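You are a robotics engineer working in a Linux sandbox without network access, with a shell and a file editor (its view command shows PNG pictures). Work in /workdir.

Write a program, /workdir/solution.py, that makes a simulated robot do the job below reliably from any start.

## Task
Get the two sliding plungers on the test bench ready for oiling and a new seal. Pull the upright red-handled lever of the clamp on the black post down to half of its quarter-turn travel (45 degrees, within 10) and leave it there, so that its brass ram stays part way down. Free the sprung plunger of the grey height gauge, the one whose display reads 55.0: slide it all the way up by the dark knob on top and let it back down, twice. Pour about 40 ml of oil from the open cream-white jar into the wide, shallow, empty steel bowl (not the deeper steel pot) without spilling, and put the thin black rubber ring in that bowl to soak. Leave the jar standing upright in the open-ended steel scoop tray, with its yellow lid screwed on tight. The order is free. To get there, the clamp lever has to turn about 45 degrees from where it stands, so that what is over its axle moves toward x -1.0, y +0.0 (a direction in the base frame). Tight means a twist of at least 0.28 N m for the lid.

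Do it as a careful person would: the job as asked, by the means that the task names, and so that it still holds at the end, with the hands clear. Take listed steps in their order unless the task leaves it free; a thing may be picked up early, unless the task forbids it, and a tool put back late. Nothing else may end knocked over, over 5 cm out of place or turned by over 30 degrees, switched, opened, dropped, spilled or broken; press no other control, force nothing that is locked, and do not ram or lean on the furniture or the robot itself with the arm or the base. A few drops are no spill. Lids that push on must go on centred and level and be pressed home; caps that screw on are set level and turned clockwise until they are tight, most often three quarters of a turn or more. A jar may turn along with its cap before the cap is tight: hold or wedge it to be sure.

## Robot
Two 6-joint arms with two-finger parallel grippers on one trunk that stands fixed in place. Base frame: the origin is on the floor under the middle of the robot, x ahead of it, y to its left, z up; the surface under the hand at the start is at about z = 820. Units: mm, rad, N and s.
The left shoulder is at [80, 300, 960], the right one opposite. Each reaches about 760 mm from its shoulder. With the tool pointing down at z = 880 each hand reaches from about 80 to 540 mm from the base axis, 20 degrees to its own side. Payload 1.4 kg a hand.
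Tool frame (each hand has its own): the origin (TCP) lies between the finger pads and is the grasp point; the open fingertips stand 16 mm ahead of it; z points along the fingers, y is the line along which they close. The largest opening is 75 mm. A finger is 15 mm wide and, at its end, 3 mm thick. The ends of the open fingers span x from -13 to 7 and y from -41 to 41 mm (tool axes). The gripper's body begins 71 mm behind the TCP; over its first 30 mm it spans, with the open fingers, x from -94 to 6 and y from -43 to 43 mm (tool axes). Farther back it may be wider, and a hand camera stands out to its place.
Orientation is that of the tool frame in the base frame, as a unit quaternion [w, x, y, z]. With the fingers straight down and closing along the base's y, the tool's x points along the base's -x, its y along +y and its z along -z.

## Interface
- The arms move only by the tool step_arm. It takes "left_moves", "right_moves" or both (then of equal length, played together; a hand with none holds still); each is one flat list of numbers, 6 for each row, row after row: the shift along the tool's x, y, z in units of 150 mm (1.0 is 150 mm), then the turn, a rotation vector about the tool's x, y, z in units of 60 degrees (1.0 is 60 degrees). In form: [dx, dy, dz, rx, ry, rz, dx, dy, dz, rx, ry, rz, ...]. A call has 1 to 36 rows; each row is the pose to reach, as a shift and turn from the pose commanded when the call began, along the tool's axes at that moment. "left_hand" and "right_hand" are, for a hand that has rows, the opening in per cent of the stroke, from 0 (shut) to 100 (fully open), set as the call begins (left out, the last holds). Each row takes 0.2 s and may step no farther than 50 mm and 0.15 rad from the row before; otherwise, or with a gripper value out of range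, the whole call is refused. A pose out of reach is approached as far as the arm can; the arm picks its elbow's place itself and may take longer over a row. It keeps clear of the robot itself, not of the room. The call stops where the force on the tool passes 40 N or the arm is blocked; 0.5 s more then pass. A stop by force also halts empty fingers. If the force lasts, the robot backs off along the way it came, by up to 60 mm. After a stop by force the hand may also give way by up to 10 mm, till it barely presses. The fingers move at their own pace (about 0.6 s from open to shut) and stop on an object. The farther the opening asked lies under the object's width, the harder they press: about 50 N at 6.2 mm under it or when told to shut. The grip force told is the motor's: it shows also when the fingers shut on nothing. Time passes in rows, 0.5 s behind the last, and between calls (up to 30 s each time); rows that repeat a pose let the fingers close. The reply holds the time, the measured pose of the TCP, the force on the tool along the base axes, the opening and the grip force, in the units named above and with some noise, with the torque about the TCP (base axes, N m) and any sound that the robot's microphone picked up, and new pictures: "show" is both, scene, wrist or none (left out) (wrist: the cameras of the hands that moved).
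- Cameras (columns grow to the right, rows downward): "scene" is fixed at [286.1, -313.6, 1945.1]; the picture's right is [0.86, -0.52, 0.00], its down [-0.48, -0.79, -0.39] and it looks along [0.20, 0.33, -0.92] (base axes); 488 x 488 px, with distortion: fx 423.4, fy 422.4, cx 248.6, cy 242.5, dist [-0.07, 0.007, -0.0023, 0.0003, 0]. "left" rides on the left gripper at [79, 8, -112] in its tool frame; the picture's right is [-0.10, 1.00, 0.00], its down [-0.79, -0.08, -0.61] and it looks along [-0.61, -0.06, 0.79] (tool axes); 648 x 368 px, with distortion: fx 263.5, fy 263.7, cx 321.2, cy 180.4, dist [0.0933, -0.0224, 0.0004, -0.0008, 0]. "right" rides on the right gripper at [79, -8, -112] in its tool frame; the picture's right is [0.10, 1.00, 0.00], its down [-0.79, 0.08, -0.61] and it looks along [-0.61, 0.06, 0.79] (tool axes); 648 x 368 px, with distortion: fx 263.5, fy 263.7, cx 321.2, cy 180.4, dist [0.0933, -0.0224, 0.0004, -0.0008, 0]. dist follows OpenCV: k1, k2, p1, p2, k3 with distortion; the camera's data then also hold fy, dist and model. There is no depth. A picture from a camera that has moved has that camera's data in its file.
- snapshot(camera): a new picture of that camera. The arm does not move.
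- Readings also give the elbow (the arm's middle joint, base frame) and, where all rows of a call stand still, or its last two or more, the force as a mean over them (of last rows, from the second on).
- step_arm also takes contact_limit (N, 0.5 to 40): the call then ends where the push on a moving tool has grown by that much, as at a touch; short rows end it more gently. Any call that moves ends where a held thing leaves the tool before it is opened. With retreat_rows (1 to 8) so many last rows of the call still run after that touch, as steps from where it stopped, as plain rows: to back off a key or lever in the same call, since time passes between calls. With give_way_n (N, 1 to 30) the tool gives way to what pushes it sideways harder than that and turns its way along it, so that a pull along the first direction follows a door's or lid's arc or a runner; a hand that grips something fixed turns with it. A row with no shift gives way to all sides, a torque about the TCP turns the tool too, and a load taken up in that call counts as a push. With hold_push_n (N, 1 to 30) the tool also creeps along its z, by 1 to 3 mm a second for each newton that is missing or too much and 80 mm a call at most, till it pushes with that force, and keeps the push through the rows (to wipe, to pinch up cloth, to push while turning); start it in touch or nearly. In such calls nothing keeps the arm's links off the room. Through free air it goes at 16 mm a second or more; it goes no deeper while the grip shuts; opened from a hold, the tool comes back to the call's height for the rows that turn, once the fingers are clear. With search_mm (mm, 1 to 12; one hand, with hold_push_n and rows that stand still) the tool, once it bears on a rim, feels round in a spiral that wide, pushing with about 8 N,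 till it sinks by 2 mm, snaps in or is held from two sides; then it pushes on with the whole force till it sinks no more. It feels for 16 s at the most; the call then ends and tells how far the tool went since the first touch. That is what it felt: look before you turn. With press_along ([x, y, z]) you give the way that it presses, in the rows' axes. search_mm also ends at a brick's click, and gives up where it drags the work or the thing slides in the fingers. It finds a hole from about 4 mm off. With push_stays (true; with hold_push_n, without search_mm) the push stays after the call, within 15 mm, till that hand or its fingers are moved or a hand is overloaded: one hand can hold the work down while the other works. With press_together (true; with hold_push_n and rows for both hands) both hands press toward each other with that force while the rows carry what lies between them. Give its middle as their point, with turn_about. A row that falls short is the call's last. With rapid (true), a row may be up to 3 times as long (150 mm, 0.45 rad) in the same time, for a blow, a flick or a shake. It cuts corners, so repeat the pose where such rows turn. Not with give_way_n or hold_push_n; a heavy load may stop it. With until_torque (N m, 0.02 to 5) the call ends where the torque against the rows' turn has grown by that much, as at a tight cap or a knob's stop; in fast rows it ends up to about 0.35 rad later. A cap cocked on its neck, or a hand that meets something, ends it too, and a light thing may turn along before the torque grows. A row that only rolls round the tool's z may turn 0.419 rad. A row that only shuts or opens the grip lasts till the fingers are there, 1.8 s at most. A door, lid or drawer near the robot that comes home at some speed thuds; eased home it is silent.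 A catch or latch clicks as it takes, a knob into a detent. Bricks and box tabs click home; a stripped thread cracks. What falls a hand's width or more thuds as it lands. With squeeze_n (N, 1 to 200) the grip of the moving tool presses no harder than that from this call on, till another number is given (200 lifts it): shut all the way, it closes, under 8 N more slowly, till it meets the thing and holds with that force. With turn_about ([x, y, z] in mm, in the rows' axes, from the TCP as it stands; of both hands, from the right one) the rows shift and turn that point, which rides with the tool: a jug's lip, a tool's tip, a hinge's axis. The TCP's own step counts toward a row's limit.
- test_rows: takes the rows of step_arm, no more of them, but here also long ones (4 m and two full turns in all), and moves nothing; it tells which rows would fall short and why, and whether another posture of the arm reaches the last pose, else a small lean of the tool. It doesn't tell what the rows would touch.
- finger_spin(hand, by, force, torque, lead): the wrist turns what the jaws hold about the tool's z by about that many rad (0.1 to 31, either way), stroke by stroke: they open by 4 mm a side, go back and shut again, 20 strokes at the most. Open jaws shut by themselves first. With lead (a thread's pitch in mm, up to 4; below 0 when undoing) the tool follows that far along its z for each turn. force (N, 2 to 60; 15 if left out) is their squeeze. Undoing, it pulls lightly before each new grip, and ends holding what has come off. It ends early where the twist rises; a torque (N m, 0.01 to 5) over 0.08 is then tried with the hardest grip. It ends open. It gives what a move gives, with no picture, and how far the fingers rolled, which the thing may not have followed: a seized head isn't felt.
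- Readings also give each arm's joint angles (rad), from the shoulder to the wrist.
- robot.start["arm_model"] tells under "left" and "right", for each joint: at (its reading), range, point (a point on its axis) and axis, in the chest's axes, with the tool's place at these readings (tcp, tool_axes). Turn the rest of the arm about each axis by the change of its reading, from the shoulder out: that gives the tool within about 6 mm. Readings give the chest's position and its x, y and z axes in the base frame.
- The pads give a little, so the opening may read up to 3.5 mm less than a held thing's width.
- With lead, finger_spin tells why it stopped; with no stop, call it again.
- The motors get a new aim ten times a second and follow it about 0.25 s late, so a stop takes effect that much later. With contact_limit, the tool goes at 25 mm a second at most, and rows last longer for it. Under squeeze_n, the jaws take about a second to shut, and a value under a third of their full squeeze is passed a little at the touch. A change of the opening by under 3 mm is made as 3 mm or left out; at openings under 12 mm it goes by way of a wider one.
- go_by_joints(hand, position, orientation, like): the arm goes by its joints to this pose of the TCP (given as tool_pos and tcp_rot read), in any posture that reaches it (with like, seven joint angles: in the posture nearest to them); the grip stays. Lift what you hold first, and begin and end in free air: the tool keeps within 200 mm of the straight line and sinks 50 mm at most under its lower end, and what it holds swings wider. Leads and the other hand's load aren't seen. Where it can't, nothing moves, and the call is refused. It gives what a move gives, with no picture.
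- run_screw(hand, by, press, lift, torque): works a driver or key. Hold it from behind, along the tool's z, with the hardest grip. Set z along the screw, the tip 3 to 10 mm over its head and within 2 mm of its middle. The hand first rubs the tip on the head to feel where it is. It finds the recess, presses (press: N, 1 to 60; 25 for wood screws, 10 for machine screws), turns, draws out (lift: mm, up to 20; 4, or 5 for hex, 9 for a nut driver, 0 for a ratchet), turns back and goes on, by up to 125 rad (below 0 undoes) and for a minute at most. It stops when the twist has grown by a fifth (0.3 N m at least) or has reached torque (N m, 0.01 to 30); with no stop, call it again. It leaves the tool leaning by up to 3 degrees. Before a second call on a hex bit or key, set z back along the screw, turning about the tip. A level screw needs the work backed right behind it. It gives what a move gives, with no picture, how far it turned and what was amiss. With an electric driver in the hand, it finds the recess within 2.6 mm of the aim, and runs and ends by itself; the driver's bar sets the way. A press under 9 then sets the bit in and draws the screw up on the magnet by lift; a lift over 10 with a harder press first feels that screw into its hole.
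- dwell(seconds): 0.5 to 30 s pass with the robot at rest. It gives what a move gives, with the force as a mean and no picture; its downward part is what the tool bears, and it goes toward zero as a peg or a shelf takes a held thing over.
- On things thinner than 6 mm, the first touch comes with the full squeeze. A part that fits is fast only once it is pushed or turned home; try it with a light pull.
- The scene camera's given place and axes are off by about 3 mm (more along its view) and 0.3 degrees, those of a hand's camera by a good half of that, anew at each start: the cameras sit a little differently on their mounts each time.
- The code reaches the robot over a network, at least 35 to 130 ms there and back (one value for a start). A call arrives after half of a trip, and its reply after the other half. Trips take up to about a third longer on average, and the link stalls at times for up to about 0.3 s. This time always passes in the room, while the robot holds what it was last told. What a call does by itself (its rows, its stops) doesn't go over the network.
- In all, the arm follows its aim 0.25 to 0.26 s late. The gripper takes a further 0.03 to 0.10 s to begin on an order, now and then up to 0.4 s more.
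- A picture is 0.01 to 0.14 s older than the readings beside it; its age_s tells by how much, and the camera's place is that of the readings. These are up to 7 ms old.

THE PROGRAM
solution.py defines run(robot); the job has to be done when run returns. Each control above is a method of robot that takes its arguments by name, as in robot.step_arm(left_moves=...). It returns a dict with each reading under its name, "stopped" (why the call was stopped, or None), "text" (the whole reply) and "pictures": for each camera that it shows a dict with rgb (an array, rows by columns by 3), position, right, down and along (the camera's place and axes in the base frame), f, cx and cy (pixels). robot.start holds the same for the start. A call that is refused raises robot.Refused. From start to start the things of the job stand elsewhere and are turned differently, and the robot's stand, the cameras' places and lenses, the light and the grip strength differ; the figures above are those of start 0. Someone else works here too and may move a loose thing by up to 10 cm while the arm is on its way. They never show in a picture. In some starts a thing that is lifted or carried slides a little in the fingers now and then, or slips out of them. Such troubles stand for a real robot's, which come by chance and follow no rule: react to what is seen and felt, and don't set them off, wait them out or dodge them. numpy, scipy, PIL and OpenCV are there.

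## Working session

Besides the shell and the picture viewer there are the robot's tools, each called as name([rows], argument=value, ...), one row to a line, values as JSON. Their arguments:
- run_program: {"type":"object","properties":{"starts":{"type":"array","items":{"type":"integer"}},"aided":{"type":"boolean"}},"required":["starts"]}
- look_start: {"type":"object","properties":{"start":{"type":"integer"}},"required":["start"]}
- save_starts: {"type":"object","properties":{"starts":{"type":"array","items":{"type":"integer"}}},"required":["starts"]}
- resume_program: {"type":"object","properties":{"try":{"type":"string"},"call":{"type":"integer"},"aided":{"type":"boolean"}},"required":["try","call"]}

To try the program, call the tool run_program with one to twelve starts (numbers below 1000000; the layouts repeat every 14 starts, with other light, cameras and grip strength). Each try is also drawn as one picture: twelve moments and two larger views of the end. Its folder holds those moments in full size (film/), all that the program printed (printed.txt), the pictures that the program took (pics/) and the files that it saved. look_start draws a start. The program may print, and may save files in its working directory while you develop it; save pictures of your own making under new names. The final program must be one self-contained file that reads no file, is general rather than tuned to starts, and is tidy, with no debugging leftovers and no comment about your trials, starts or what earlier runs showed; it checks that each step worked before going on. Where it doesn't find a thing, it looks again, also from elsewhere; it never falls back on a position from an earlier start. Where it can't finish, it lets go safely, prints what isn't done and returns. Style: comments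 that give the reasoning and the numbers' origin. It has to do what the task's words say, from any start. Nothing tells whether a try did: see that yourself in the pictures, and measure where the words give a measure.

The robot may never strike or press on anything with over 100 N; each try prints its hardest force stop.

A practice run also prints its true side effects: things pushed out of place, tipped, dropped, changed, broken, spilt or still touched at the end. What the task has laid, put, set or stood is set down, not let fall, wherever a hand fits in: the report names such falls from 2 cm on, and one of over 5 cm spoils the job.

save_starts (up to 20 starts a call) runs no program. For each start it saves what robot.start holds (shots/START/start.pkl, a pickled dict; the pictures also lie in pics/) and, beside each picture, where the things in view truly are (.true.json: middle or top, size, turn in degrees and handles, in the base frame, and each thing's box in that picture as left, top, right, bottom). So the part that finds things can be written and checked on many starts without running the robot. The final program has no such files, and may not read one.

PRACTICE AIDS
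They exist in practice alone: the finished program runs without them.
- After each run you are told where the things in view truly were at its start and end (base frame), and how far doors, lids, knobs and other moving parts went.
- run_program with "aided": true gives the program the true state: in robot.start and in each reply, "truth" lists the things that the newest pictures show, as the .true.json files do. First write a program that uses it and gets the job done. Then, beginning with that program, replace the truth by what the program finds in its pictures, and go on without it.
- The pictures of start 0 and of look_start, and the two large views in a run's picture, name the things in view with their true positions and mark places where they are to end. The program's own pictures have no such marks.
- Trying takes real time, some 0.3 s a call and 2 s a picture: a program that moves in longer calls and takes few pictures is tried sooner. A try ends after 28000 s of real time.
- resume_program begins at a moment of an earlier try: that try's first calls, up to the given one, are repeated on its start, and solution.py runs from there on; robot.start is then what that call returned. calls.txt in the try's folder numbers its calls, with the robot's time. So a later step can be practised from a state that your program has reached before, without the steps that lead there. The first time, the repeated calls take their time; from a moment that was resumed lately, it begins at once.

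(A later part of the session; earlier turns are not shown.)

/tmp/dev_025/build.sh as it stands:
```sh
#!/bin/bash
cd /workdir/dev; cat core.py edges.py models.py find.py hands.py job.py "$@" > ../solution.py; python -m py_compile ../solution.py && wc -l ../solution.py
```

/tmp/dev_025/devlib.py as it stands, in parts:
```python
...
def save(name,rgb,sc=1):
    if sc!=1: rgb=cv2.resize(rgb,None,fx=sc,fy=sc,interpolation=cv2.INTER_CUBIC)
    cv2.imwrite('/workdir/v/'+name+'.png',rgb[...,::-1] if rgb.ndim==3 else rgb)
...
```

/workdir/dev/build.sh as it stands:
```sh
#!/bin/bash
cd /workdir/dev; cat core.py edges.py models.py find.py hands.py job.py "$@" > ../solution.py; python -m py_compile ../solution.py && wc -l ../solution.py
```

```bash
cd /workdir; cat dev/devlib.py; ls runs/032_start104/pics/*.png | xargs -n1 basename | tr '\n' ' '; echo; cat runs/032_start104/calls.txt | tr '\n' ';' | sed 's/ s step_arm//g; s/ s snapshot/S/g' | cut -c1-9000
```

```text
import pickle,sys,os,time
from core import *
np.set_printoptions(precision=2,suppress=True,linewidth=170)
class FakeRobot:
    def __init__(s,start): s.start=start
def arms_of(s):
    r=FakeRobot(pickle.load(open(f'/workdir/shots/{s}/start.pkl','rb'))); return Arm(r,'left'),Arm(r,'right')
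def save(name,rgb,sc=1):
    if sc!=1: rgb=cv2.resize(rgb,None,fx=sc,fy=sc,interpolation=cv2.INTER_CUBIC)
    cv2.imwrite('/workdir/v/'+name+'.png',rgb[...,::-1] if rgb.ndim==3 else rgb)
def tile(ims,cols):
    h=max(i.shape[0] for i in ims); w=max(i.shape[1] for i in ims); rows=(len(ims)+cols-1)//cols
    M=np.zeros((rows*h,cols*w,3),np.uint8)
    for k,i in enumerate(ims): M[k//cols*h:k//cols*h+i.shape[0],k%cols*w:k%cols*w+i.shape[1]]=i if i.ndim==3 else i[...,None]
    return M
import glob
def load(run):
    if not os.path.isdir(run): run=sorted(glob.glob(f'/workdir/runs/{run}*'))[-1]
    d=pickle.load(open(run+'/log.pkl','rb')); arms={}
    for k,x in d['arms'].items(): a=Arm.__new__(Arm); a.__dict__.update(x); a.load=None; arms[k]=a
    V=[]
    for x in d['views']: v=View.__new__(View); v.__dict__.update(x); v.arm=arms.get(x['arm']); V.append(v)
    for v in V:
        if v.rgb.ndim<3: v.rgb=cv2.imdecode(v.rgb,1); v.clear=cv2.imdecode(v.clear,0)
    d['V']=V; d['A']=arms; return d
def truth(T,name): return next((t for t in T if t['name']==name and 'centre' in t),None)
def draw(v,curves,box=None,sc=4,gamma=1):
    if box is None:
        uv=v.pixels(np.vstack(curves)); lo=np.maximum(uv.min(0)-15,0).astype(int); hi=(uv.max(0)+15).astype(int); box=(*lo,*hi)
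    im=v.rgb[box[1]:box[3],box[0]:box[2]]; im=(255*(im/255.)**gamma).astype(np.uint8)
    im=cv2.resize(im,None,fx=sc,fy=sc,interpolation=cv2.INTER_CUBIC)
    cols=[(255,0,0),(0,255,0),(0,128,255),(255,0,255),(0,255,255)]
    for k,c in enumerate(curves):
        for u in (v.pixels(c)-box[:2]+.5)*sc-.5: cv2.circle(im,(int(round(u[0])),int(round(u[1]))),1,cols[k%5],-1)
    return im
def side_view(v,c,w,h0,h1,sc=5,gamma=0.7,n=None):
    d=unit((c-v.o)*[1,1,0]) if n is None else n; r=np.cross(d,UP); a,b=np.meshgrid(np.arange(-w,w,1/sc),np.arange(h1,h0,-1/sc))
    G=at_height(c,0)+a[...,None]*r+b[...,None]*UP
    im=cv2.remap(v.rgb,v.pixels(G).astype(np.float32),None,cv2.INTER_CUBIC); im=(255*(im/255.)**gamma).astype(np.uint8)
    for k in range(-w//10*10,w,10): im[::4,int((k+w)*sc)]=(255,0,0) if k==0 else (0,255,0)
    for k in range(h0//10*10+10,h1,10):
        im[int((h1-k)*sc),::4]=(0,255,0); cv2.putText(im,str(k),(0,int((h1-k)*sc)),0,.4,(255,255,0))
    return im
exec(open('/workdir/dev/edges.py').read())
def shape_fit(views,edges,x0,sig,reaches=(4,3,2,2,2)):
    x=np.array(x0,float); sig=np.array(sig,float)
    for reach in reaches:
        J,S,C=[],[],[]
        for v in views:
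            E=edges(v,x); D=[edges(v,x+np.eye(len(x))[k]*1e-4) for k in range(len(x))]
            for g,(cur,name,kind) in enumerate(E):
                if any(len(d[g][0][0])!=len(cur[0]) for d in D): continue
                p,n,s,c=find_edges(v,cur,name,kind,reach)
                if not len(p): continue
                idx=[np.flatnonzero((cur[0]==q).all(1))[0] for q in p]; uv=v.pixels(p)
                J.append(np.stack([((v.pixels(d[g][0][0][idx])-uv)*n).sum(1)*1e4 for d in D],1)*sig); S.append(s); C.append(c)
        J,S,C=np.vstack(J),np.concatenate(S),np.concatenate(C); st=np.zeros(len(x))
        for wd in (reach/2,reach/3,reach/4,reach/4):
            w=C/(1+((S-J@st)/wd)**2)**2; st=np.linalg.solve(J.T@(J*w[:,None])+np.eye(len(x)),J.T@(w*S))
        x+=st*sig
    return x,float((C*(np.abs(S)<1)).mean())
def plot(x,ys,lo=None,hi=None,w=560,h=300,title='',xt=5,cols=None):
    im=np.full((h,w,3),255,np.uint8); ys=[np.asarray(y,float) for y in ys]
    lo=min(np.nanmin(y) for y in ys) if lo is None else lo; hi=max(np.nanmax(y) for y in ys) if hi is None else hi
    X=lambda a:(np.asarray(a)-x[0])/(x[-1]-x[0])*(w-1); Y=lambda a:(h-15)*(1-(a-lo)/(hi-lo+1e-9))
    for t in np.arange(np.ceil(x[0]/xt)*xt,x[-1],xt): cv2.line(im,(int(X(t)),0),(int(X(t)),h),(220,220,220)); cv2.putText(im,'%g'%t,(int(X(t))-6,h-3),0,.35,(0,0,0))
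    C=cols or [(255,0,0),(0,160,0),(0,0,255),(255,0,255),(0,180,180),(200,150,0),(0,0,0),(128,128,128)]
    for k,y in enumerate(ys):
        ok=np.isfinite(y); cv2.polylines(im,[(np.c_[X(x),np.clip(Y(np.nan_to_num(y)),-50,h+50)][ok]*16).astype(np.int32)],False,C[k%len(C)],1,cv2.LINE_AA,4)
    cv2.putText(im,f'{title} [{lo:.3g},{hi:.3g}]',(3,12),0,.45,(0,0,0)); cv2.rectangle(im,(0,0),(w-1,h-1),(0,0,0)); return im
SURV=[f'022_start{s}' for s in (28,29,30,31,32,33,34,36,37,38,40,41)]+['006']
def survey(run):
    d=load(run); T={}
    for v in [None]+d['V']:
        for t in (d['truth0'] if v is None else v.truth or []):
            T.setdefault(t['name']+('' if 'centre' in t else ' goal'),t)
    return d,T
exec(open('/workdir/dev/models.py').read())
for _p in ('find','hands','job'): exec(open(f'/workdir/dev/{_p}.py').read())
NAMES=dict(ring='rubber o-ring',lid='lid',bowl='weighing bowl',jar='assembly oil jar')

RUNS25=['024']+sorted(os.path.basename(p) for p in glob.glob('/workdir/runs/025_*'))
def remask(v):
    o,R=v.o,v.R; arm=v.arm; v.clear=np.full(v.rgb.shape[:2],255,np.uint8); v.o,v.R=arm.eye,arm.eye_axes
    for side in (-1,1): cv2.fillConvexPoly(v.clear,cv2.convexHull(v.pixels(finger_corners(v.opening,side)).astype(np.int32)),0)
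    v.clear[int(v.pixels(vec(7,0,-70))[0,1]):]=0; v.clear=cv2.erode(v.clear,np.ones((11,11),np.uint8)); v.o,v.R=o,R
000_left.png 000_right.png 000_scene.png 007_left.png 009_left.png 012_left.png 014_left.png 017_left.png 019_left.png 022_left.png 024_left.png 026_left.png 029_left.png 032_right.png 035_right.png 037_right.png 040_right.png 042_right.png 044_right.png 047_right.png 049_right.png 051_right.png 054_right.png 056_scene.png 060_right.png 062_right.png 070_right.png 081_right.png 083_scene.png 086_right.png 089_right.png 091_right.png 095_right.png 098_right.png 100_right.png 102_right.png 109_right.png 114_right.png 116_right.png 118_right.png 123_right.png 125_right.png 127_right.png 129_right.png 132_right.png 133_right.png 135_right.png 141_right.png 143_right.png 145_right.png 148_right.png 150_right.png 160_right.png 162_right.png 164_right.png 168_right.png 171_right.png 173_right.png 175_right.png 177_right.png 178_right.png 180_right.png 186_right.png 189_right.png 191_right.png 193_right.png 195_right.png 205_right.png 207_right.png 209_right.png 214_scene.png 217_left.png 219_left.png 221_left.png 225_left.png 228_left.png 230_left.png 231_left.png 241_left.png 243_left.png 244_left.png 246_left.png 255_scene.png 257_left.png 259_left.png 261_left.png 263_left.png 265_left.png 267_left.png 270_left.png 272_left.png 275_right.png 277_right.png 279_right.png 281_right.png 283_right.png 286_right.png 288_right.png 290_right.png 292_scene.png 293_scene.png 295_left.png 297_left.png 299_left.png 301_left.png 303_left.png 305_left.png 307_left.png 310_left.png 313_right.png 315_right.png 317_right.png 319_right.png 321_right.png 323_right.png 325_right.png 328_right.png 330_scene.png 331_scene.png 333_left.png 335_left.png 337_left.png 339_left.png 341_left.png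 343_left.png 345_left.png 347_left.png 351_right.png 353_right.png 355_right.png 357_right.png 359_right.png 361_right.png 363_right.png 365_right.png 367_scene.png 370_left.png 371_scene.png 375_scene.png 378_left.png 380_left.png 382_left.png 388_scene.png 391_left.png 392_scene.png 396_scene.png 398_left.png 400_left.png 402_left.png 404_left.png 406_left.png 408_left.png 410_left.png 412_left.png 415_right.png 417_right.png 420_right.png 422_right.png 424_right.png 426_right.png 428_right.png 430_right.png 432_scene.png 435_left.png 437_left.png 438_scene.png 442_scene.png 444_left.png 446_left.png 448_left.png 450_left.png 452_left.png 454_left.png 456_left.png 458_left.png 461_right.png 463_right.png 466_right.png 468_right.png 470_right.png 472_right.png 474_right.png 476_right.png 478_scene.png 481_left.png 483_left.png 485_left.png 497_left.png 511_left.png 516_right.png 518_right.png 520_right.png 530_right.png 532_right.png 
1 1.4;2 3.3;3 4.7;4 6.7;5 8.3;6 8.3S;7 10.9;8 10.9S;9 14.5;10 14.6S;11 18.1;12 18.1S;13 19.9;14 19.9S;15 23.0;16 23.1S;17 25.1;18 25.1S;19 27.3;20 27.3S;21 29.3;22 29.4S;23 31.4;24 31.5S;25 34.5;26 36.0;27 36.1S;28 38.7;29 38.7S;30 42.3;31 42.4S;32 45.7;33 45.8S;34 47.6;35 47.6S;36 50.6;37 50.6S;38 52.6;39 52.7S;40 54.9;41 54.9S;42 56.9;43 57.0S;44 59.0;45 59.1S;46 62.1;47 62.1S;48 86.9;49 87.7;50 87.8S;51 88.9;52 89.0S;53 91.2;54 93.4;55 94.8;56 97.3;57 102.7;58 102.8S;59 105.4;60 107.1;61 107.9;62 109.7;63 111.7;64 112.4;65 113.7;66 115.5;67 115.5S;68 117.9;69 118.0S;70 122.5;71 123.2;72 123.3S;73 124.3;74 124.3S;75 125.7;76 125.7S;77 127.5;78 129.5;79 130.7;80 130.8S;81 132.3;82 132.3S;83 134.0;84 134.0S;85 135.2;86 135.2S;87 136.1;88 137.9;89 138.7;90 140.6;91 142.8;92 142.9S;93 146.5;94 150.3;95 151.0;96 151.1S;97 152.1;98 152.2S;99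 153.5;100 153.5S;101 155.3;102 157.3;103 158.7;104 158.8S;105 161.1;106 161.2S;107 162.9;108 163.0S;109 164.9;110 165.0S;111 167.7;112 167.8S;113 168.0S;114 171.3;115 171.4S;116 176.3;117 182.9;118 187.1;119 188.3;120 188.4S;121 190.7;122 190.8S;123 192.4;124 192.5S;125 194.3;126 194.3S;127 197.0;128 197.1S;129 197.9;130 199.9;131 200.7;132 202.9;133 204.7;134 205.7;135 206.4;136 207.2;137 207.2S;138 208.4;139 208.5S;140 209.7;141 209.7S;142 211.5;143 213.5;144 214.7;145 214.8S;146 217.0;147 217.1S;148 218.8;149 218.8S;150 220.7;151 220.7S;152 223.4;153 223.5S;154 223.7S;155 227.9;156 227.9S;157 230.4;158 237.0;159 241.2;160 242.3;161 242.4S;162 244.7;163 244.7S;164 246.4;165 246.4S;166 248.1;167 248.2S;168 250.9;169 250.9S;170 251.8;171 253.6;172 254.3;173 256.1;174 257.9;175 258.8;176 259.6;177 260.4;178 260.4S;179 261.6;180 261.7S;181 262.9;182 262.9S;183 264.7;184 266.5;185 267.5;186 271.2;187 271.3S;188 275.1;189 275.9;190 275.9S;191 277.5;192 277.6S;193 278.8;194 278.8S;195 280.6;196 282.6;197 284.1;198 284.2S;199 286.1;200 286.1S;201 288.7;202 288.7S;203 288.9S;204 290.1;205 291.3;206 294.4;207 296.5;208 297.3;209 302.5;210 303.9;211 305.4;212 305.5S;213 306.7;214 306.7S;215 306.9S;216 308.2;217 308.3S;218 309.2;219 311.1;220 311.9;221 313.9;222 315.6;223 317.4;224 321.5;225 321.6S;226 323.2;227 323.2S;228 325.9;229 325.9S;230 329.5;231 329.6S;232 333.0;233 333.0S;234 334.8;235 334.8S;236 337.8;237 337.9S;238 340.0;239 340.1S;240 342.3;241 342.3S;242 343.9;243 345.5;244 345.6S;245 348.2;246 348.2S;247 351.8;248 351.8S;249 355.2;250 355.3S;251 357.0;252 357.1S;253 360.1;254 360.1S;255 362.1;256 362.1S;257 364.3;258 364.4S;259 365.9;260 366.0S;261 367.9S;262 369.5;263 369.6S;264 372.1;265 372.2S;266 375.8;267 375.9S;268 379.4;269 379.5S;270 381.2;271 381.3S;272 384.3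;273 384.3S;274 386.3;275 386.3S;276 388.5;277 388.6S;278 390.3;279 391.9;280 392.0S;281 394.5;282 394.6S;283 398.2;284 398.2S;285 401.7;286 401.8S;287 403.5;288 403.6S;289 406.5;290 406.6S;291 408.6;292 408.6S;293 410.8;294 410.8S;295 412.6;296 412.7S;297 414.6S;298 416.2;299 416.2S;300 418.8;301 418.9S;302 422.4;303 422.5S;304 426.0;305 426.0S;306 427.8;307 427.8S;308 430.8;309 430.9S;310 432.9;311 433.0S;312 435.2;313 435.2S;314 436.8;315 438.4;316 438.4S;317 441.0;318 441.1S;319 444.6;320 444.7S;321 448.1;322 448.1S;323 449.9;324 449.9S;325 452.9;326 453.0S;327 455.0;328 455.0S;329 457.2;330 457.2S;331 458.8;332 458.9S;333 465.1;334 465.9;335 466.0S;336 466.1S;337 467.9;338 469.7;339 473.6;340 473.7S;341 478.5;342 479.3;343 479.4S;344 480.6;345 480.6S;346 481.8;347 481.9S;348 483.6;349 485.6;350 487.6;351 489.4;352 494.4;353 494.5S;354 498.7;355 499.5;356 499.6S;357 499.6S;358 501.5;359 503.3;360 507.2;361 507.3S;362 508.9;363 508.9S;364 511.5;365 511.5S;366 515.1;367 515.2S;368 518.6;369 518.6S;370 520.4;371 520.4S;372 523.4;373 523.5S;374 525.4;375 525.5S;376 527.6;377 527.7S;378 529.8;379 531.3;380 531.4S;381 534.0;382 534.0S;383 537.6;384 537.6S;385 541.0;386 541.1S;387 542.8;388 542.9S;389 545.9;390 545.9S;391 547.9;392 547.9S;393 550.1;394 550.2S;395 552.1;396 552.2S;397 558.4;398 559.2;399 559.3S;400 560.3;401 560.4S;402 560.4S;403 562.3;404 564.3;405 568.2;406 568.3S;407 569.9;408 569.9S;409 572.6;410 572.7S;411 576.2;412 576.3S;413 579.8;414 579.8S;415 581.6;416 581.6S;417 584.6;418 584.6S;419 586.6;420 586.7S;421 588.8;422 588.9S;423 590.7;424 592.2;425 592.3S;426 594.9;427 594.9S;428 598.5;429 598.5S;430 601.9;431 602.0S;432 603.7;433 603.8S;434 606.8;435 606.8S;436 608.9;437 608.9S;438 611.2;439 611.2S;440 612.8;441 612.9S;442 618.4;443 619.2;444 619.3S;445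 620.5;446 620.5S;447 621.6;448 621.6S;449 623.5;450 625.6;451 627.8;452 629.2;453 630.5;454 632.0;455 633.4;456 635.3;457 637.9;458 639.7;459 641.2;460 641.3S;461 643.0;462 645.1;463 647.1;464 648.5;465 649.8;466 651.2;467 652.6;468 653.9;469 655.9;470 658.5;471 660.2;472 661.8;473 661.9S;474 664.3;475 668.0;476 671.2;477 672.0;478 672.0S;479 673.2;480 673.3S;481 674.4;482 674.5S;483 675.3;484 676.9;485 681.4;486 685.4;487 686.6;488 688.7;489 691.3;490 693.1;491 693.1S;492 695.6;493 695.6S;494 699.2;
```

```bash
cd /workdir; cat > /tmp/tp.py <<'EOF'
import sys, glob
from PIL import Image, ImageDraw
run, out, cols = sys.argv[1], sys.argv[2], int(sys.argv[3])
ims=[]
for n in sys.argv[4:]:
    f=glob.glob(f'{run}/pics/{int(n):03d}_*.png')[0]
    im=Image.open(f).convert('RGB'); 
    if im.size[1]>400: im=im.resize((368,368))
    ImageDraw.Draw(im).text((5,5),f.split('/')[-1],fill=(255,0,255)); ims.append(im)
W,H=648,368
M=Image.new('RGB',(W*cols,H*((len(ims)+cols-1)//cols)))
for i,im in enumerate(ims): M.paste(im,((i%cols)*W,(i//cols)*H))
M.save(out)
EOF
python3 /tmp/tp.py runs/032_start104 v/104_a.png 3 221 225 228 230 231 241 243 244 246 255 257 259
```

```text
(no output)
```

View /workdir/v/104_a.png

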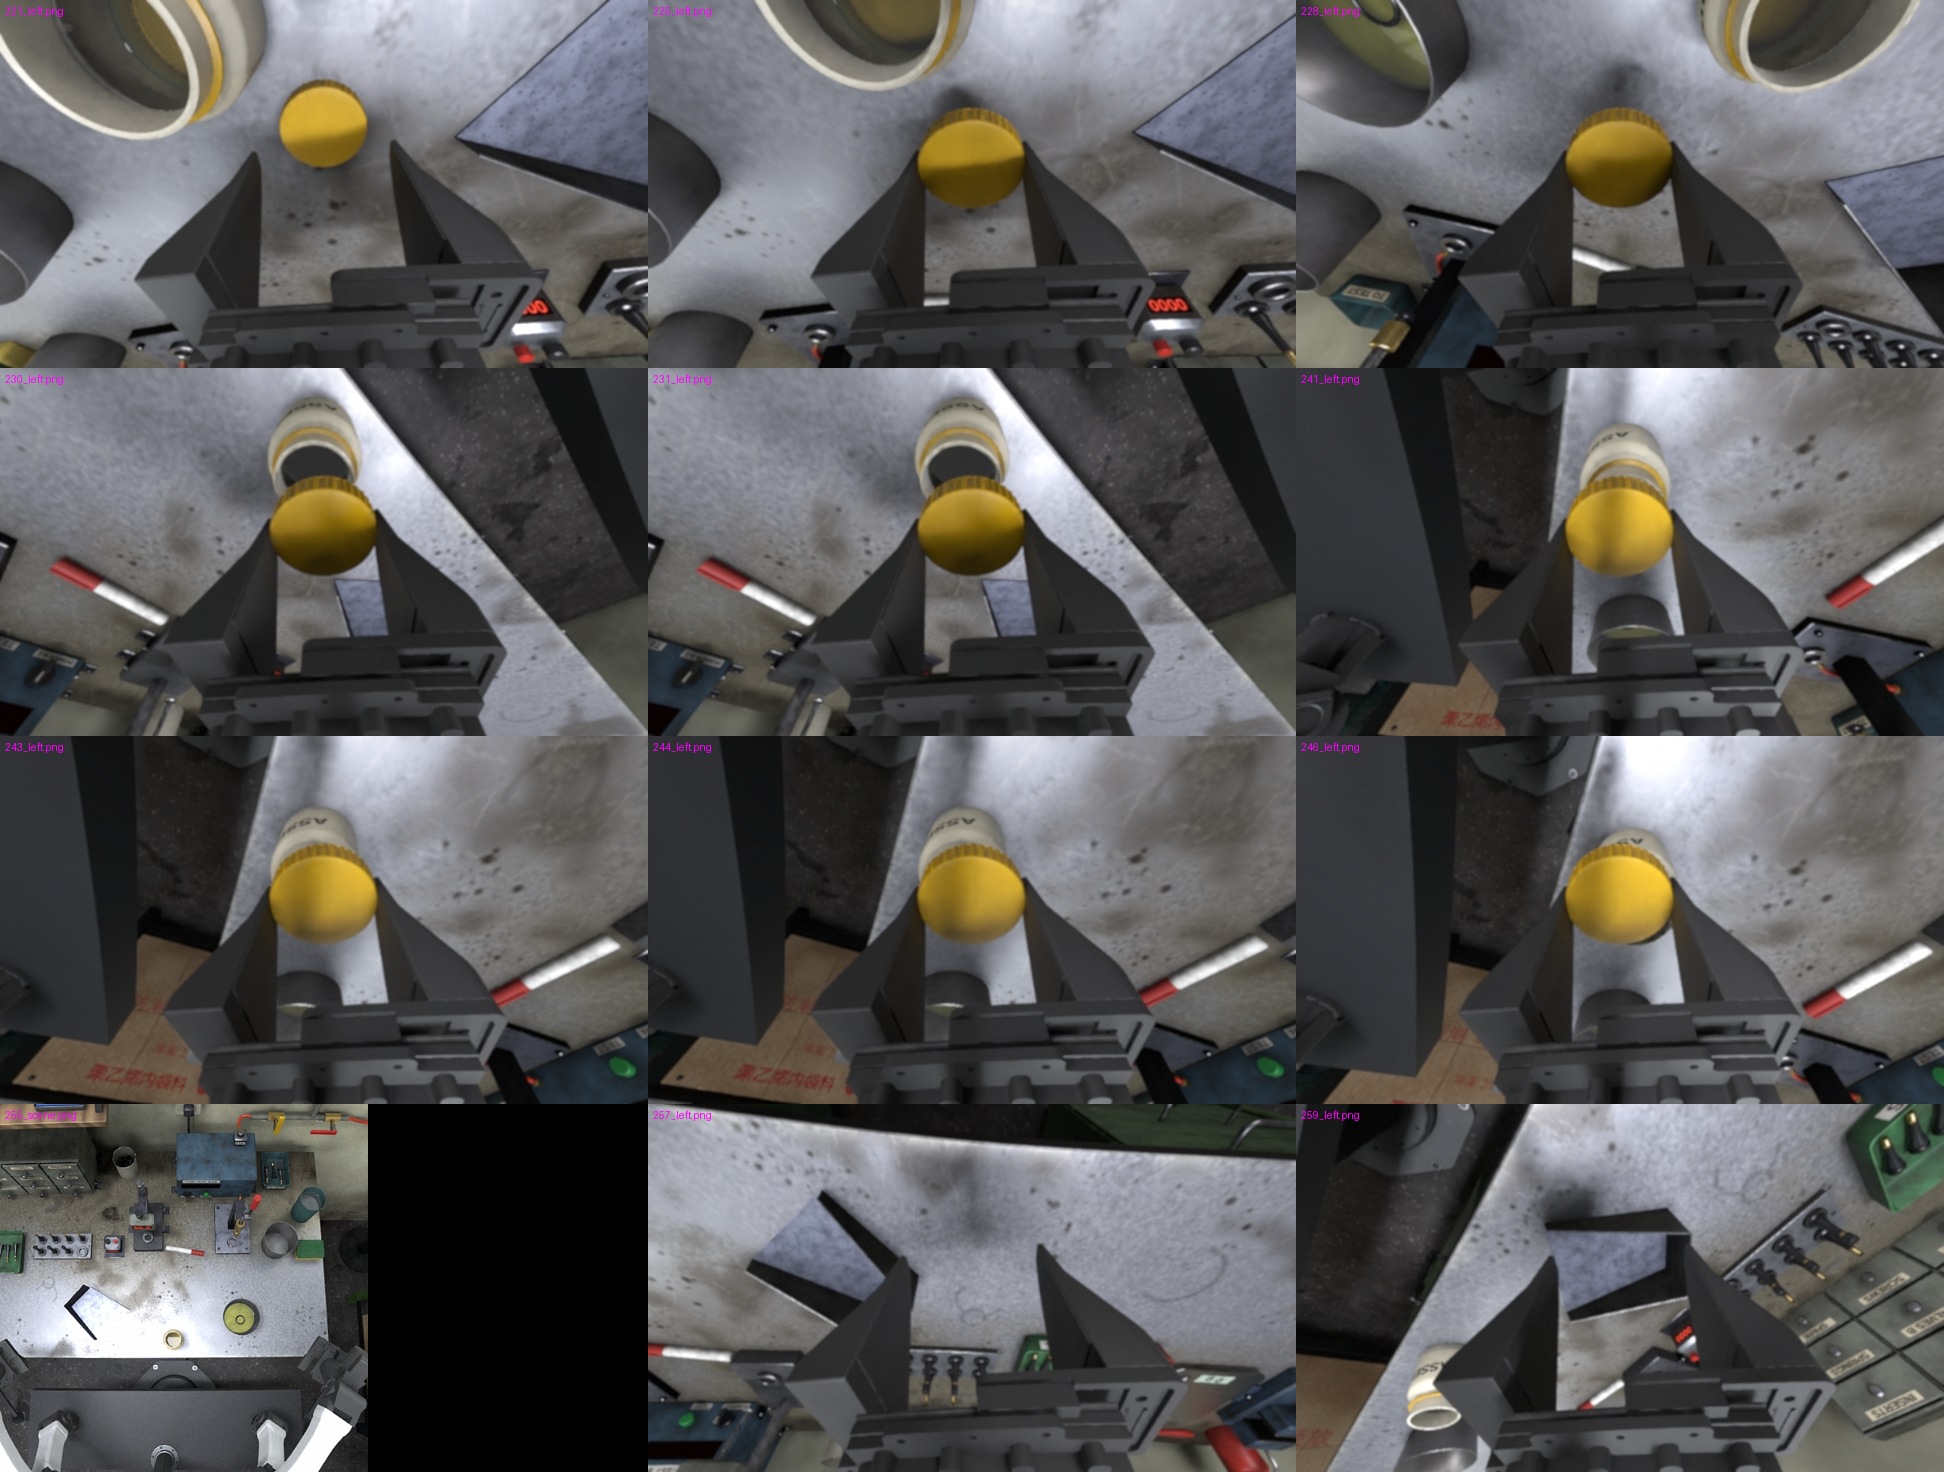

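```bash
cd /workdir/dev; ./build.sh spy.py
```

```text
1841 ../solution.py
```

run_program(starts=[104,96], aided=true)

```text
start 104: the program ran to its end; ended at 706 s after 506 calls; force stops 0; side effects: none; picture: runs/033_start104/film.png
truly, at the start (base frame, mm): clamp lever middle [688.0, -258.0, 1068.0], turned to 0.0 degrees (shut 0.0, open 90.0); gauge lifting knob middle [670.0, 60.0, 1030.0], slid to -0.0 (shut 0.0, open 40.0); rubber o-ring middle [380.0, -113.0, 822.0], turned -170.0 degrees; weigh bowl top [397.0, -247.0, 824.0], turned -153.0 degrees; assembly oil jar middle [463.0, -60.0, 864.0], turned 4.0 degrees; weighing bowl middle [397.0, -247.0, 848.0], turned -153.0 degrees; steel scoop tray top [436.0, 248.0, 822.0], turned 53.0 degrees; steel scoop tray middle [417.0, 232.0, 855.0], turned 53.0 degrees; dust cap middle [628.0, 336.0, 889.0], turned -180.0 degrees; capped sample valve middle [628.0, 336.0, 862.0], turned -180.0 degrees; dust cap middle [628.0, 384.0, 889.0], turned -180.0 degrees; capped sample valve middle [628.0, 384.0, 862.0], turned -180.0 degrees; dust cap middle [628.0, 432.0, 889.0], turned -180.0 degrees; water pot middle [650.0, -380.0, 865.0], turned 180.0 degrees; capped sample valve middle [628.0, 432.0, 862.0], turned -180.0 degrees; tally button middle [650.0, 192.0, 880.0], slid to -0.0 (shut 0.0, open 4.0)
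truly, at the end (base frame, mm): clamp lever middle [643.0, -258.0, 1050.0], turned to 43.3 degrees (shut 0.0, open 90.0); gauge lifting knob middle [670.0, 60.0, 1030.0], slid to -0.0 (shut 0.0, open 40.0); rubber o-ring middle [391.0, -249.0, 826.0], turned -146.0 degrees; weigh bowl top [397.0, -247.0, 824.0], turned -153.0 degrees; assembly oil jar middle [433.0, 245.0, 866.0], turned -89.0 degrees; weighing bowl middle [397.0, -247.0, 848.0], turned -153.0 degrees; lid middle [433.0, 245.0, 906.0], turned -118.0 degrees; steel scoop tray middle [417.0, 232.0, 855.0], turned 53.0 degrees; dust cap middle [628.0, 432.0, 889.0], turned -180.0 degrees; dust cap middle [628.0, 384.0, 889.0], turned -180.0 degrees; dust cap middle [628.0, 336.0, 889.0], turned -180.0 degrees; capped sample valve middle [628.0, 432.0, 862.0], turned -180.0 degrees; capped sample valve middle [628.0, 384.0, 862.0], turned -180.0 degrees; capped sample valve middle [628.0, 336.0, 862.0], turned -180.0 degrees; sponge middle [630.0, -495.0, 836.0]; water pot middle [650.0, -380.0, 865.0], turned 180.0 degrees
truly, parts that move: clamp lever turns from 0 (shut) to 90 (open) degrees: 0 at the start, 0 to 43.3 on the way, 43.3 at the end; gauge lifting knob slides from 0 (shut) to 40 (open) mm: -0 at the start, -0 to 40 on the way, -0 at the end; tally button slides from 0 (shut) to 4 (open) mm: -0 at the start, -0 to -0 on the way, -0 at the end; clamp ram slides from 0 (shut) to 33 (open) mm: 0 at the start, 0 to 15.9 on the way, 15.9 at the end; tally zero button slides from 0 (shut) to 4 (open) mm: -0 at the start, -0 to -0 on the way, -0 at the end; sprung seal head slides from 0 (shut) to 5 (open) mm: -0 at the start, -0 to -0 on the way, -0 at the end; tester power switch turns from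 0 (shut) to 60 (open) degrees: 0 at the start, 0 to 0 on the way, 0 at the end; test button slides from 0 (shut) to 4 (open) mm: -0 at the start, -0 to -0 on the way, -0 at the end
trouble: the jar has slid in the fingers
trouble: the jar has slid in the fingers
poured 39 ml of 125
trouble: the jar is not where it was
trouble: the jar is not where it was
trouble: the jar is not where it was
the lever stands at 44 degrees
all done

start 96: the program ran to its end; ended at 518 s after 338 calls; force stops 0; side effects: none; picture: runs/033_start96/film.png
truly, at the start (base frame, mm): clamp lever middle [688.0, -258.0, 1068.0], turned to 0.0 degrees (shut 0.0, open 90.0); gauge lifting knob middle [670.0, 60.0, 1030.0], slid to -0.0 (shut 0.0, open 40.0); rubber o-ring middle [385.0, -212.0, 822.0], turned -37.0 degrees; weigh bowl top [503.0, -203.0, 824.0], turned 20.0 degrees; assembly oil jar middle [453.0, -46.0, 864.0], turned 92.0 degrees; weighing bowl middle [503.0, -203.0, 848.0], turned 20.0 degrees; steel scoop tray top [353.0, 206.0, 822.0], turned 151.0 degrees; steel scoop tray middle [372.0, 190.0, 855.0], turned 151.0 degrees; dust cap middle [628.0, 336.0, 889.0], turned -180.0 degrees; capped sample valve middle [628.0, 336.0, 862.0], turned -180.0 degrees; dust cap middle [628.0, 384.0, 889.0], turned -180.0 degrees; capped sample valve middle [628.0, 384.0, 862.0], turned -180.0 degrees; water pot middle [650.0, -380.0, 865.0], turned 180.0 degrees; dust cap middle [628.0, 432.0, 889.0], turned -180.0 degrees; capped sample valve middle [628.0, 432.0, 862.0], turned -180.0 degrees; lid middle [390.0, 30.0, 827.0], turned -180.0 degrees
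truly, at the end (base frame, mm): clamp lever middle [641.0, -258.0, 1048.0], turned to 46.2 degrees (shut 0.0, open 90.0); gauge lifting knob middle [670.0, 60.0, 1030.0], slid to -0.0 (shut 0.0, open 40.0); weigh bowl top [505.0, -204.0, 824.0], turned 21.0 degrees; assembly oil jar middle [354.0, 206.0, 866.0], turned -76.0 degrees; weighing bowl middle [505.0, -204.0, 848.0], turned 21.0 degrees; lid middle [354.0, 206.0, 906.0], turned 169.0 degrees; steel scoop tray middle [372.0, 190.0, 855.0], turned 151.0 degrees; dust cap middle [628.0, 432.0, 889.0], turned -180.0 degrees; dust cap middle [628.0, 384.0, 889.0], turned -180.0 degrees; dust cap middle [628.0, 336.0, 889.0], turned -180.0 degrees; capped sample valve middle [628.0, 432.0, 862.0], turned -180.0 degrees; capped sample valve middle [628.0, 384.0, 862.0], turned -180.0 degrees; capped sample valve middle [628.0, 336.0, 862.0], turned -180.0 degrees; sponge middle [630.0, -495.0, 836.0]; water pot middle [650.0, -380.0, 865.0], turned 180.0 degrees; pass tray middle [625.0, 550.0, 840.0], turned -180.0 degrees
truly, parts that move: clamp lever turns from 0 (shut) to 90 (open) degrees: 0 at the start, 0 to 46.2 on the way, 46.2 at the end; gauge lifting knob slides from 0 (shut) to 40 (open) mm: -0 at the start, -0 to 40 on the way, -0 at the end; tally button slides from 0 (shut) to 4 (open) mm: -0 at the start, -0 to -0 on the way, -0 at the end; tally zero button slides from 0 (shut) to 4 (open) mm: -0 at the start, -0 to -0 on the way, -0 at the end; clamp ram slides from 0 (shut) to 33 (open) mm: 0 at the start, 0 to 16.9 on the way, 16.9 at the end; sprung seal head slides from 0 (shut) to 5 (open) mm: -0 at the start, -0 to -0 on the way, -0 at the end; test button slides from 0 (shut) to 4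 (open) mm: -0 at the start, -0 to -0 on the way, -0 at the end; tester power switch turns from 0 (shut) to 60 (open) degrees: 0 at the start, 0 to 0 on the way, 0 at the end
trouble: the fingers shut to 0.0 mm, not on the ring
trouble: the jar has slid in the fingers
poured 37 ml of 117
the lever stands at 48 degrees
all done
```

```bash
cd /workdir; grep -n -E '^\[|>>>' runs/033_start104/out.txt | cut -c1-120 | head -150
```

```text
1:[4 t6.7] check_places 
2:[4 t6.7] look_round
4:[47 t61.5] soak_ring
5:[47 t61.5] take_ring
6:[47 t61.5] approach right ring  -13.9
14:[55 t88.9] shut_on right ring
16:[56 t91.4] carry right [ 403.9 -241.8  942. ] 
19:[58 t96.8] lower right [ 394.7 -259.2  841.9] 
28:[68 t111.5] check_places 
33:[69 t111.5] pour_oil
34:[69 t111.5] move jar [320. -10. 820.]
35:[69 t111.5] approach right jar 
43:[77 t120.6] shut_on right jar
45:[78 t122.5] set_down right [320. -10. 820.]
46:[78 t122.5] carry right [319.5 -10.  858.1] 
55:[86 t128.0] lower right [320.3 -10.3 858.6] 
62:[93 t140.0] approach right jar 
70:[101 t148.9] gauge_oil 
72:[101 t148.9] shut_on right jar
74:[102 t150.9] tip_out 37.6
75:[102 t150.9] carry right [ 435.3 -237.3  927.7] 
78:>>> trouble: the jar has slid in the fingers
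79:[104 t152.4] put_away right
81:[105 t152.4] set_down right [332. -30. 820.]
82:[105 t152.4] carry right [331.2 -32.2 885.2] 
85:[107 t154.7] lower right [331.  -31.4 884.9] 
92:[114 t167.1] check_places 
97:[115 t167.1] pour_oil
98:[115 t167.1] approach right jar 
106:[123 t176.4] gauge_oil 
108:[123 t176.4] shut_on right jar
110:[124 t178.4] tip_out 37.6
111:[124 t178.4] carry right [ 434.8 -237.5  932. ] 
130:[141 t207.2] set_down right [320. -10. 820.]
131:[141 t207.2] carry right [319.9 -10.  859.2] 
142:[151 t216.9] lower right [320.9  -9.4 857.4] 
148:[156 t224.9] approach right jar 
156:[165 t231.6] gauge_oil 
158:[165 t231.6] shut_on right jar
160:[166 t233.5] tip_out 3.9
161:[166 t233.5] carry right [ 433.9 -235.4  931.7] 
164:>>> trouble: the jar has slid in the fingers
165:[168 t234.9] put_away right
167:[169 t234.9] set_down right [322. -20. 820.]
168:[169 t234.9] carry right [319.  -23.5 885.1] 
171:[171 t237.2] lower right [319.3 -23.5 885.2] 
178:[178 t249.6] check_places 
183:[179 t249.6] pour_oil
184:[179 t249.6] approach right jar 
192:[187 t258.4] gauge_oil 
195:>>> poured 39 ml of 125
196:[190 t264.9] check_places 
201:[191 t264.9] stow_jar
202:[191 t264.9] start_lid
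203:[191 t264.9] approach left lid 
211:[199 t273.6] shut_on left lid
213:[200 t275.6] carry left [327.9 -16.9 954.9] 
230:[215 t298.1] jar_hangs
238:>>> trouble: the jar is not where it was
239:[219 t302.9] put_away left
241:[220 t302.9] set_down left [327.  50. 820.]
242:[220 t302.9] carry left [325.6  47.6 845.2] 
249:[226 t309.1] lower left [326.4  47.5 843.9] 
256:[234 t323.4] check_places 
261:[235 t323.4] stow_jar
262:[235 t323.4] start_lid
263:[235 t323.4] move jar [315. -25. 820.]
264:[235 t323.4] approach right jar 
272:[243 t333.4] shut_on right jar
274:[244 t335.3] set_down right [315. -25. 820.]
275:[244 t335.3] carry right [316.9 -25.2 859.9] 
278:[246 t337.5] lower right [315.6 -25.1 858.9] 
285:[253 t349.6] approach left lid 
293:[261 t357.8] shut_on left lid
295:[262 t359.8] carry left [318.8 -23.5 954.6] 
312:[277 t383.1] jar_hangs
320:>>> trouble: the jar is not where it was
321:[281 t387.9] put_away left
323:[282 t387.9] set_down left [357.  50. 820.]
324:[282 t387.9] carry left [355.8  47.4 844.2] 
331:[288 t394.4] lower left [356.6  47.6 842.6] 
338:[296 t409.1] check_places 
343:[297 t409.1] stow_jar
344:[297 t409.1] start_lid
345:[297 t409.1] move jar [315. -20. 820.]
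346:[297 t409.1] approach left jar 
354:[305 t419.1] shut_on left jar
356:[306 t421.1] set_down left [315. -20. 820.]
357:[306 t421.1] carry left [313.9 -19.5 856.4] 
360:[308 t422.5] lower left [315.3 -18.7 857.5] 
367:[315 t434.3] approach left lid 
375:[323 t443.0] shut_on left lid
377:[324 t445.0] carry left [322.7 -15.4 952.6] 
394:[339 t468.1] jar_hangs
402:>>> trouble: the jar is not where it was
403:[343 t473.0] put_away left
405:[344 t473.0] set_down left [317.  60. 820.]
406:[344 t473.0] carry left [316.1  57.7 842.4] 
413:[350 t478.9] lower left [317.2  58.3 841.1] 
420:[358 t492.4] check_places 
425:[359 t492.4] stow_jar
426:[359 t492.4] start_lid
427:[359 t492.4] approach left lid 
435:[367 t500.5] shut_on left lid
437:[368 t502.5] carry left [328.7 -27.6 953.4] 
450:[379 t515.3] jar_hangs
464:[390 t532.5] jar_hangs
467:[391 t532.5] tighten
468:[391 t532.5] carry left [ 300.  160. 1055.] 
511:[435 t600.8] put_in_tray
512:[435 t600.8] carry left [ 440.9  248.5 1001.5] 
525:[446 t611.3] lower left [440.  250.8 919.9] 
533:[453 t621.0] free_plunger
534:[453 t621.0] home_in left  [ 679.5   60.  1069. ]  
585:[487 t674.7] pull_lever
586:[487 t674.7] home_in right  [ 697.5 -260.  1108. ]  
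613:>>> the lever stands at 44 degrees
614:>>> all done
```

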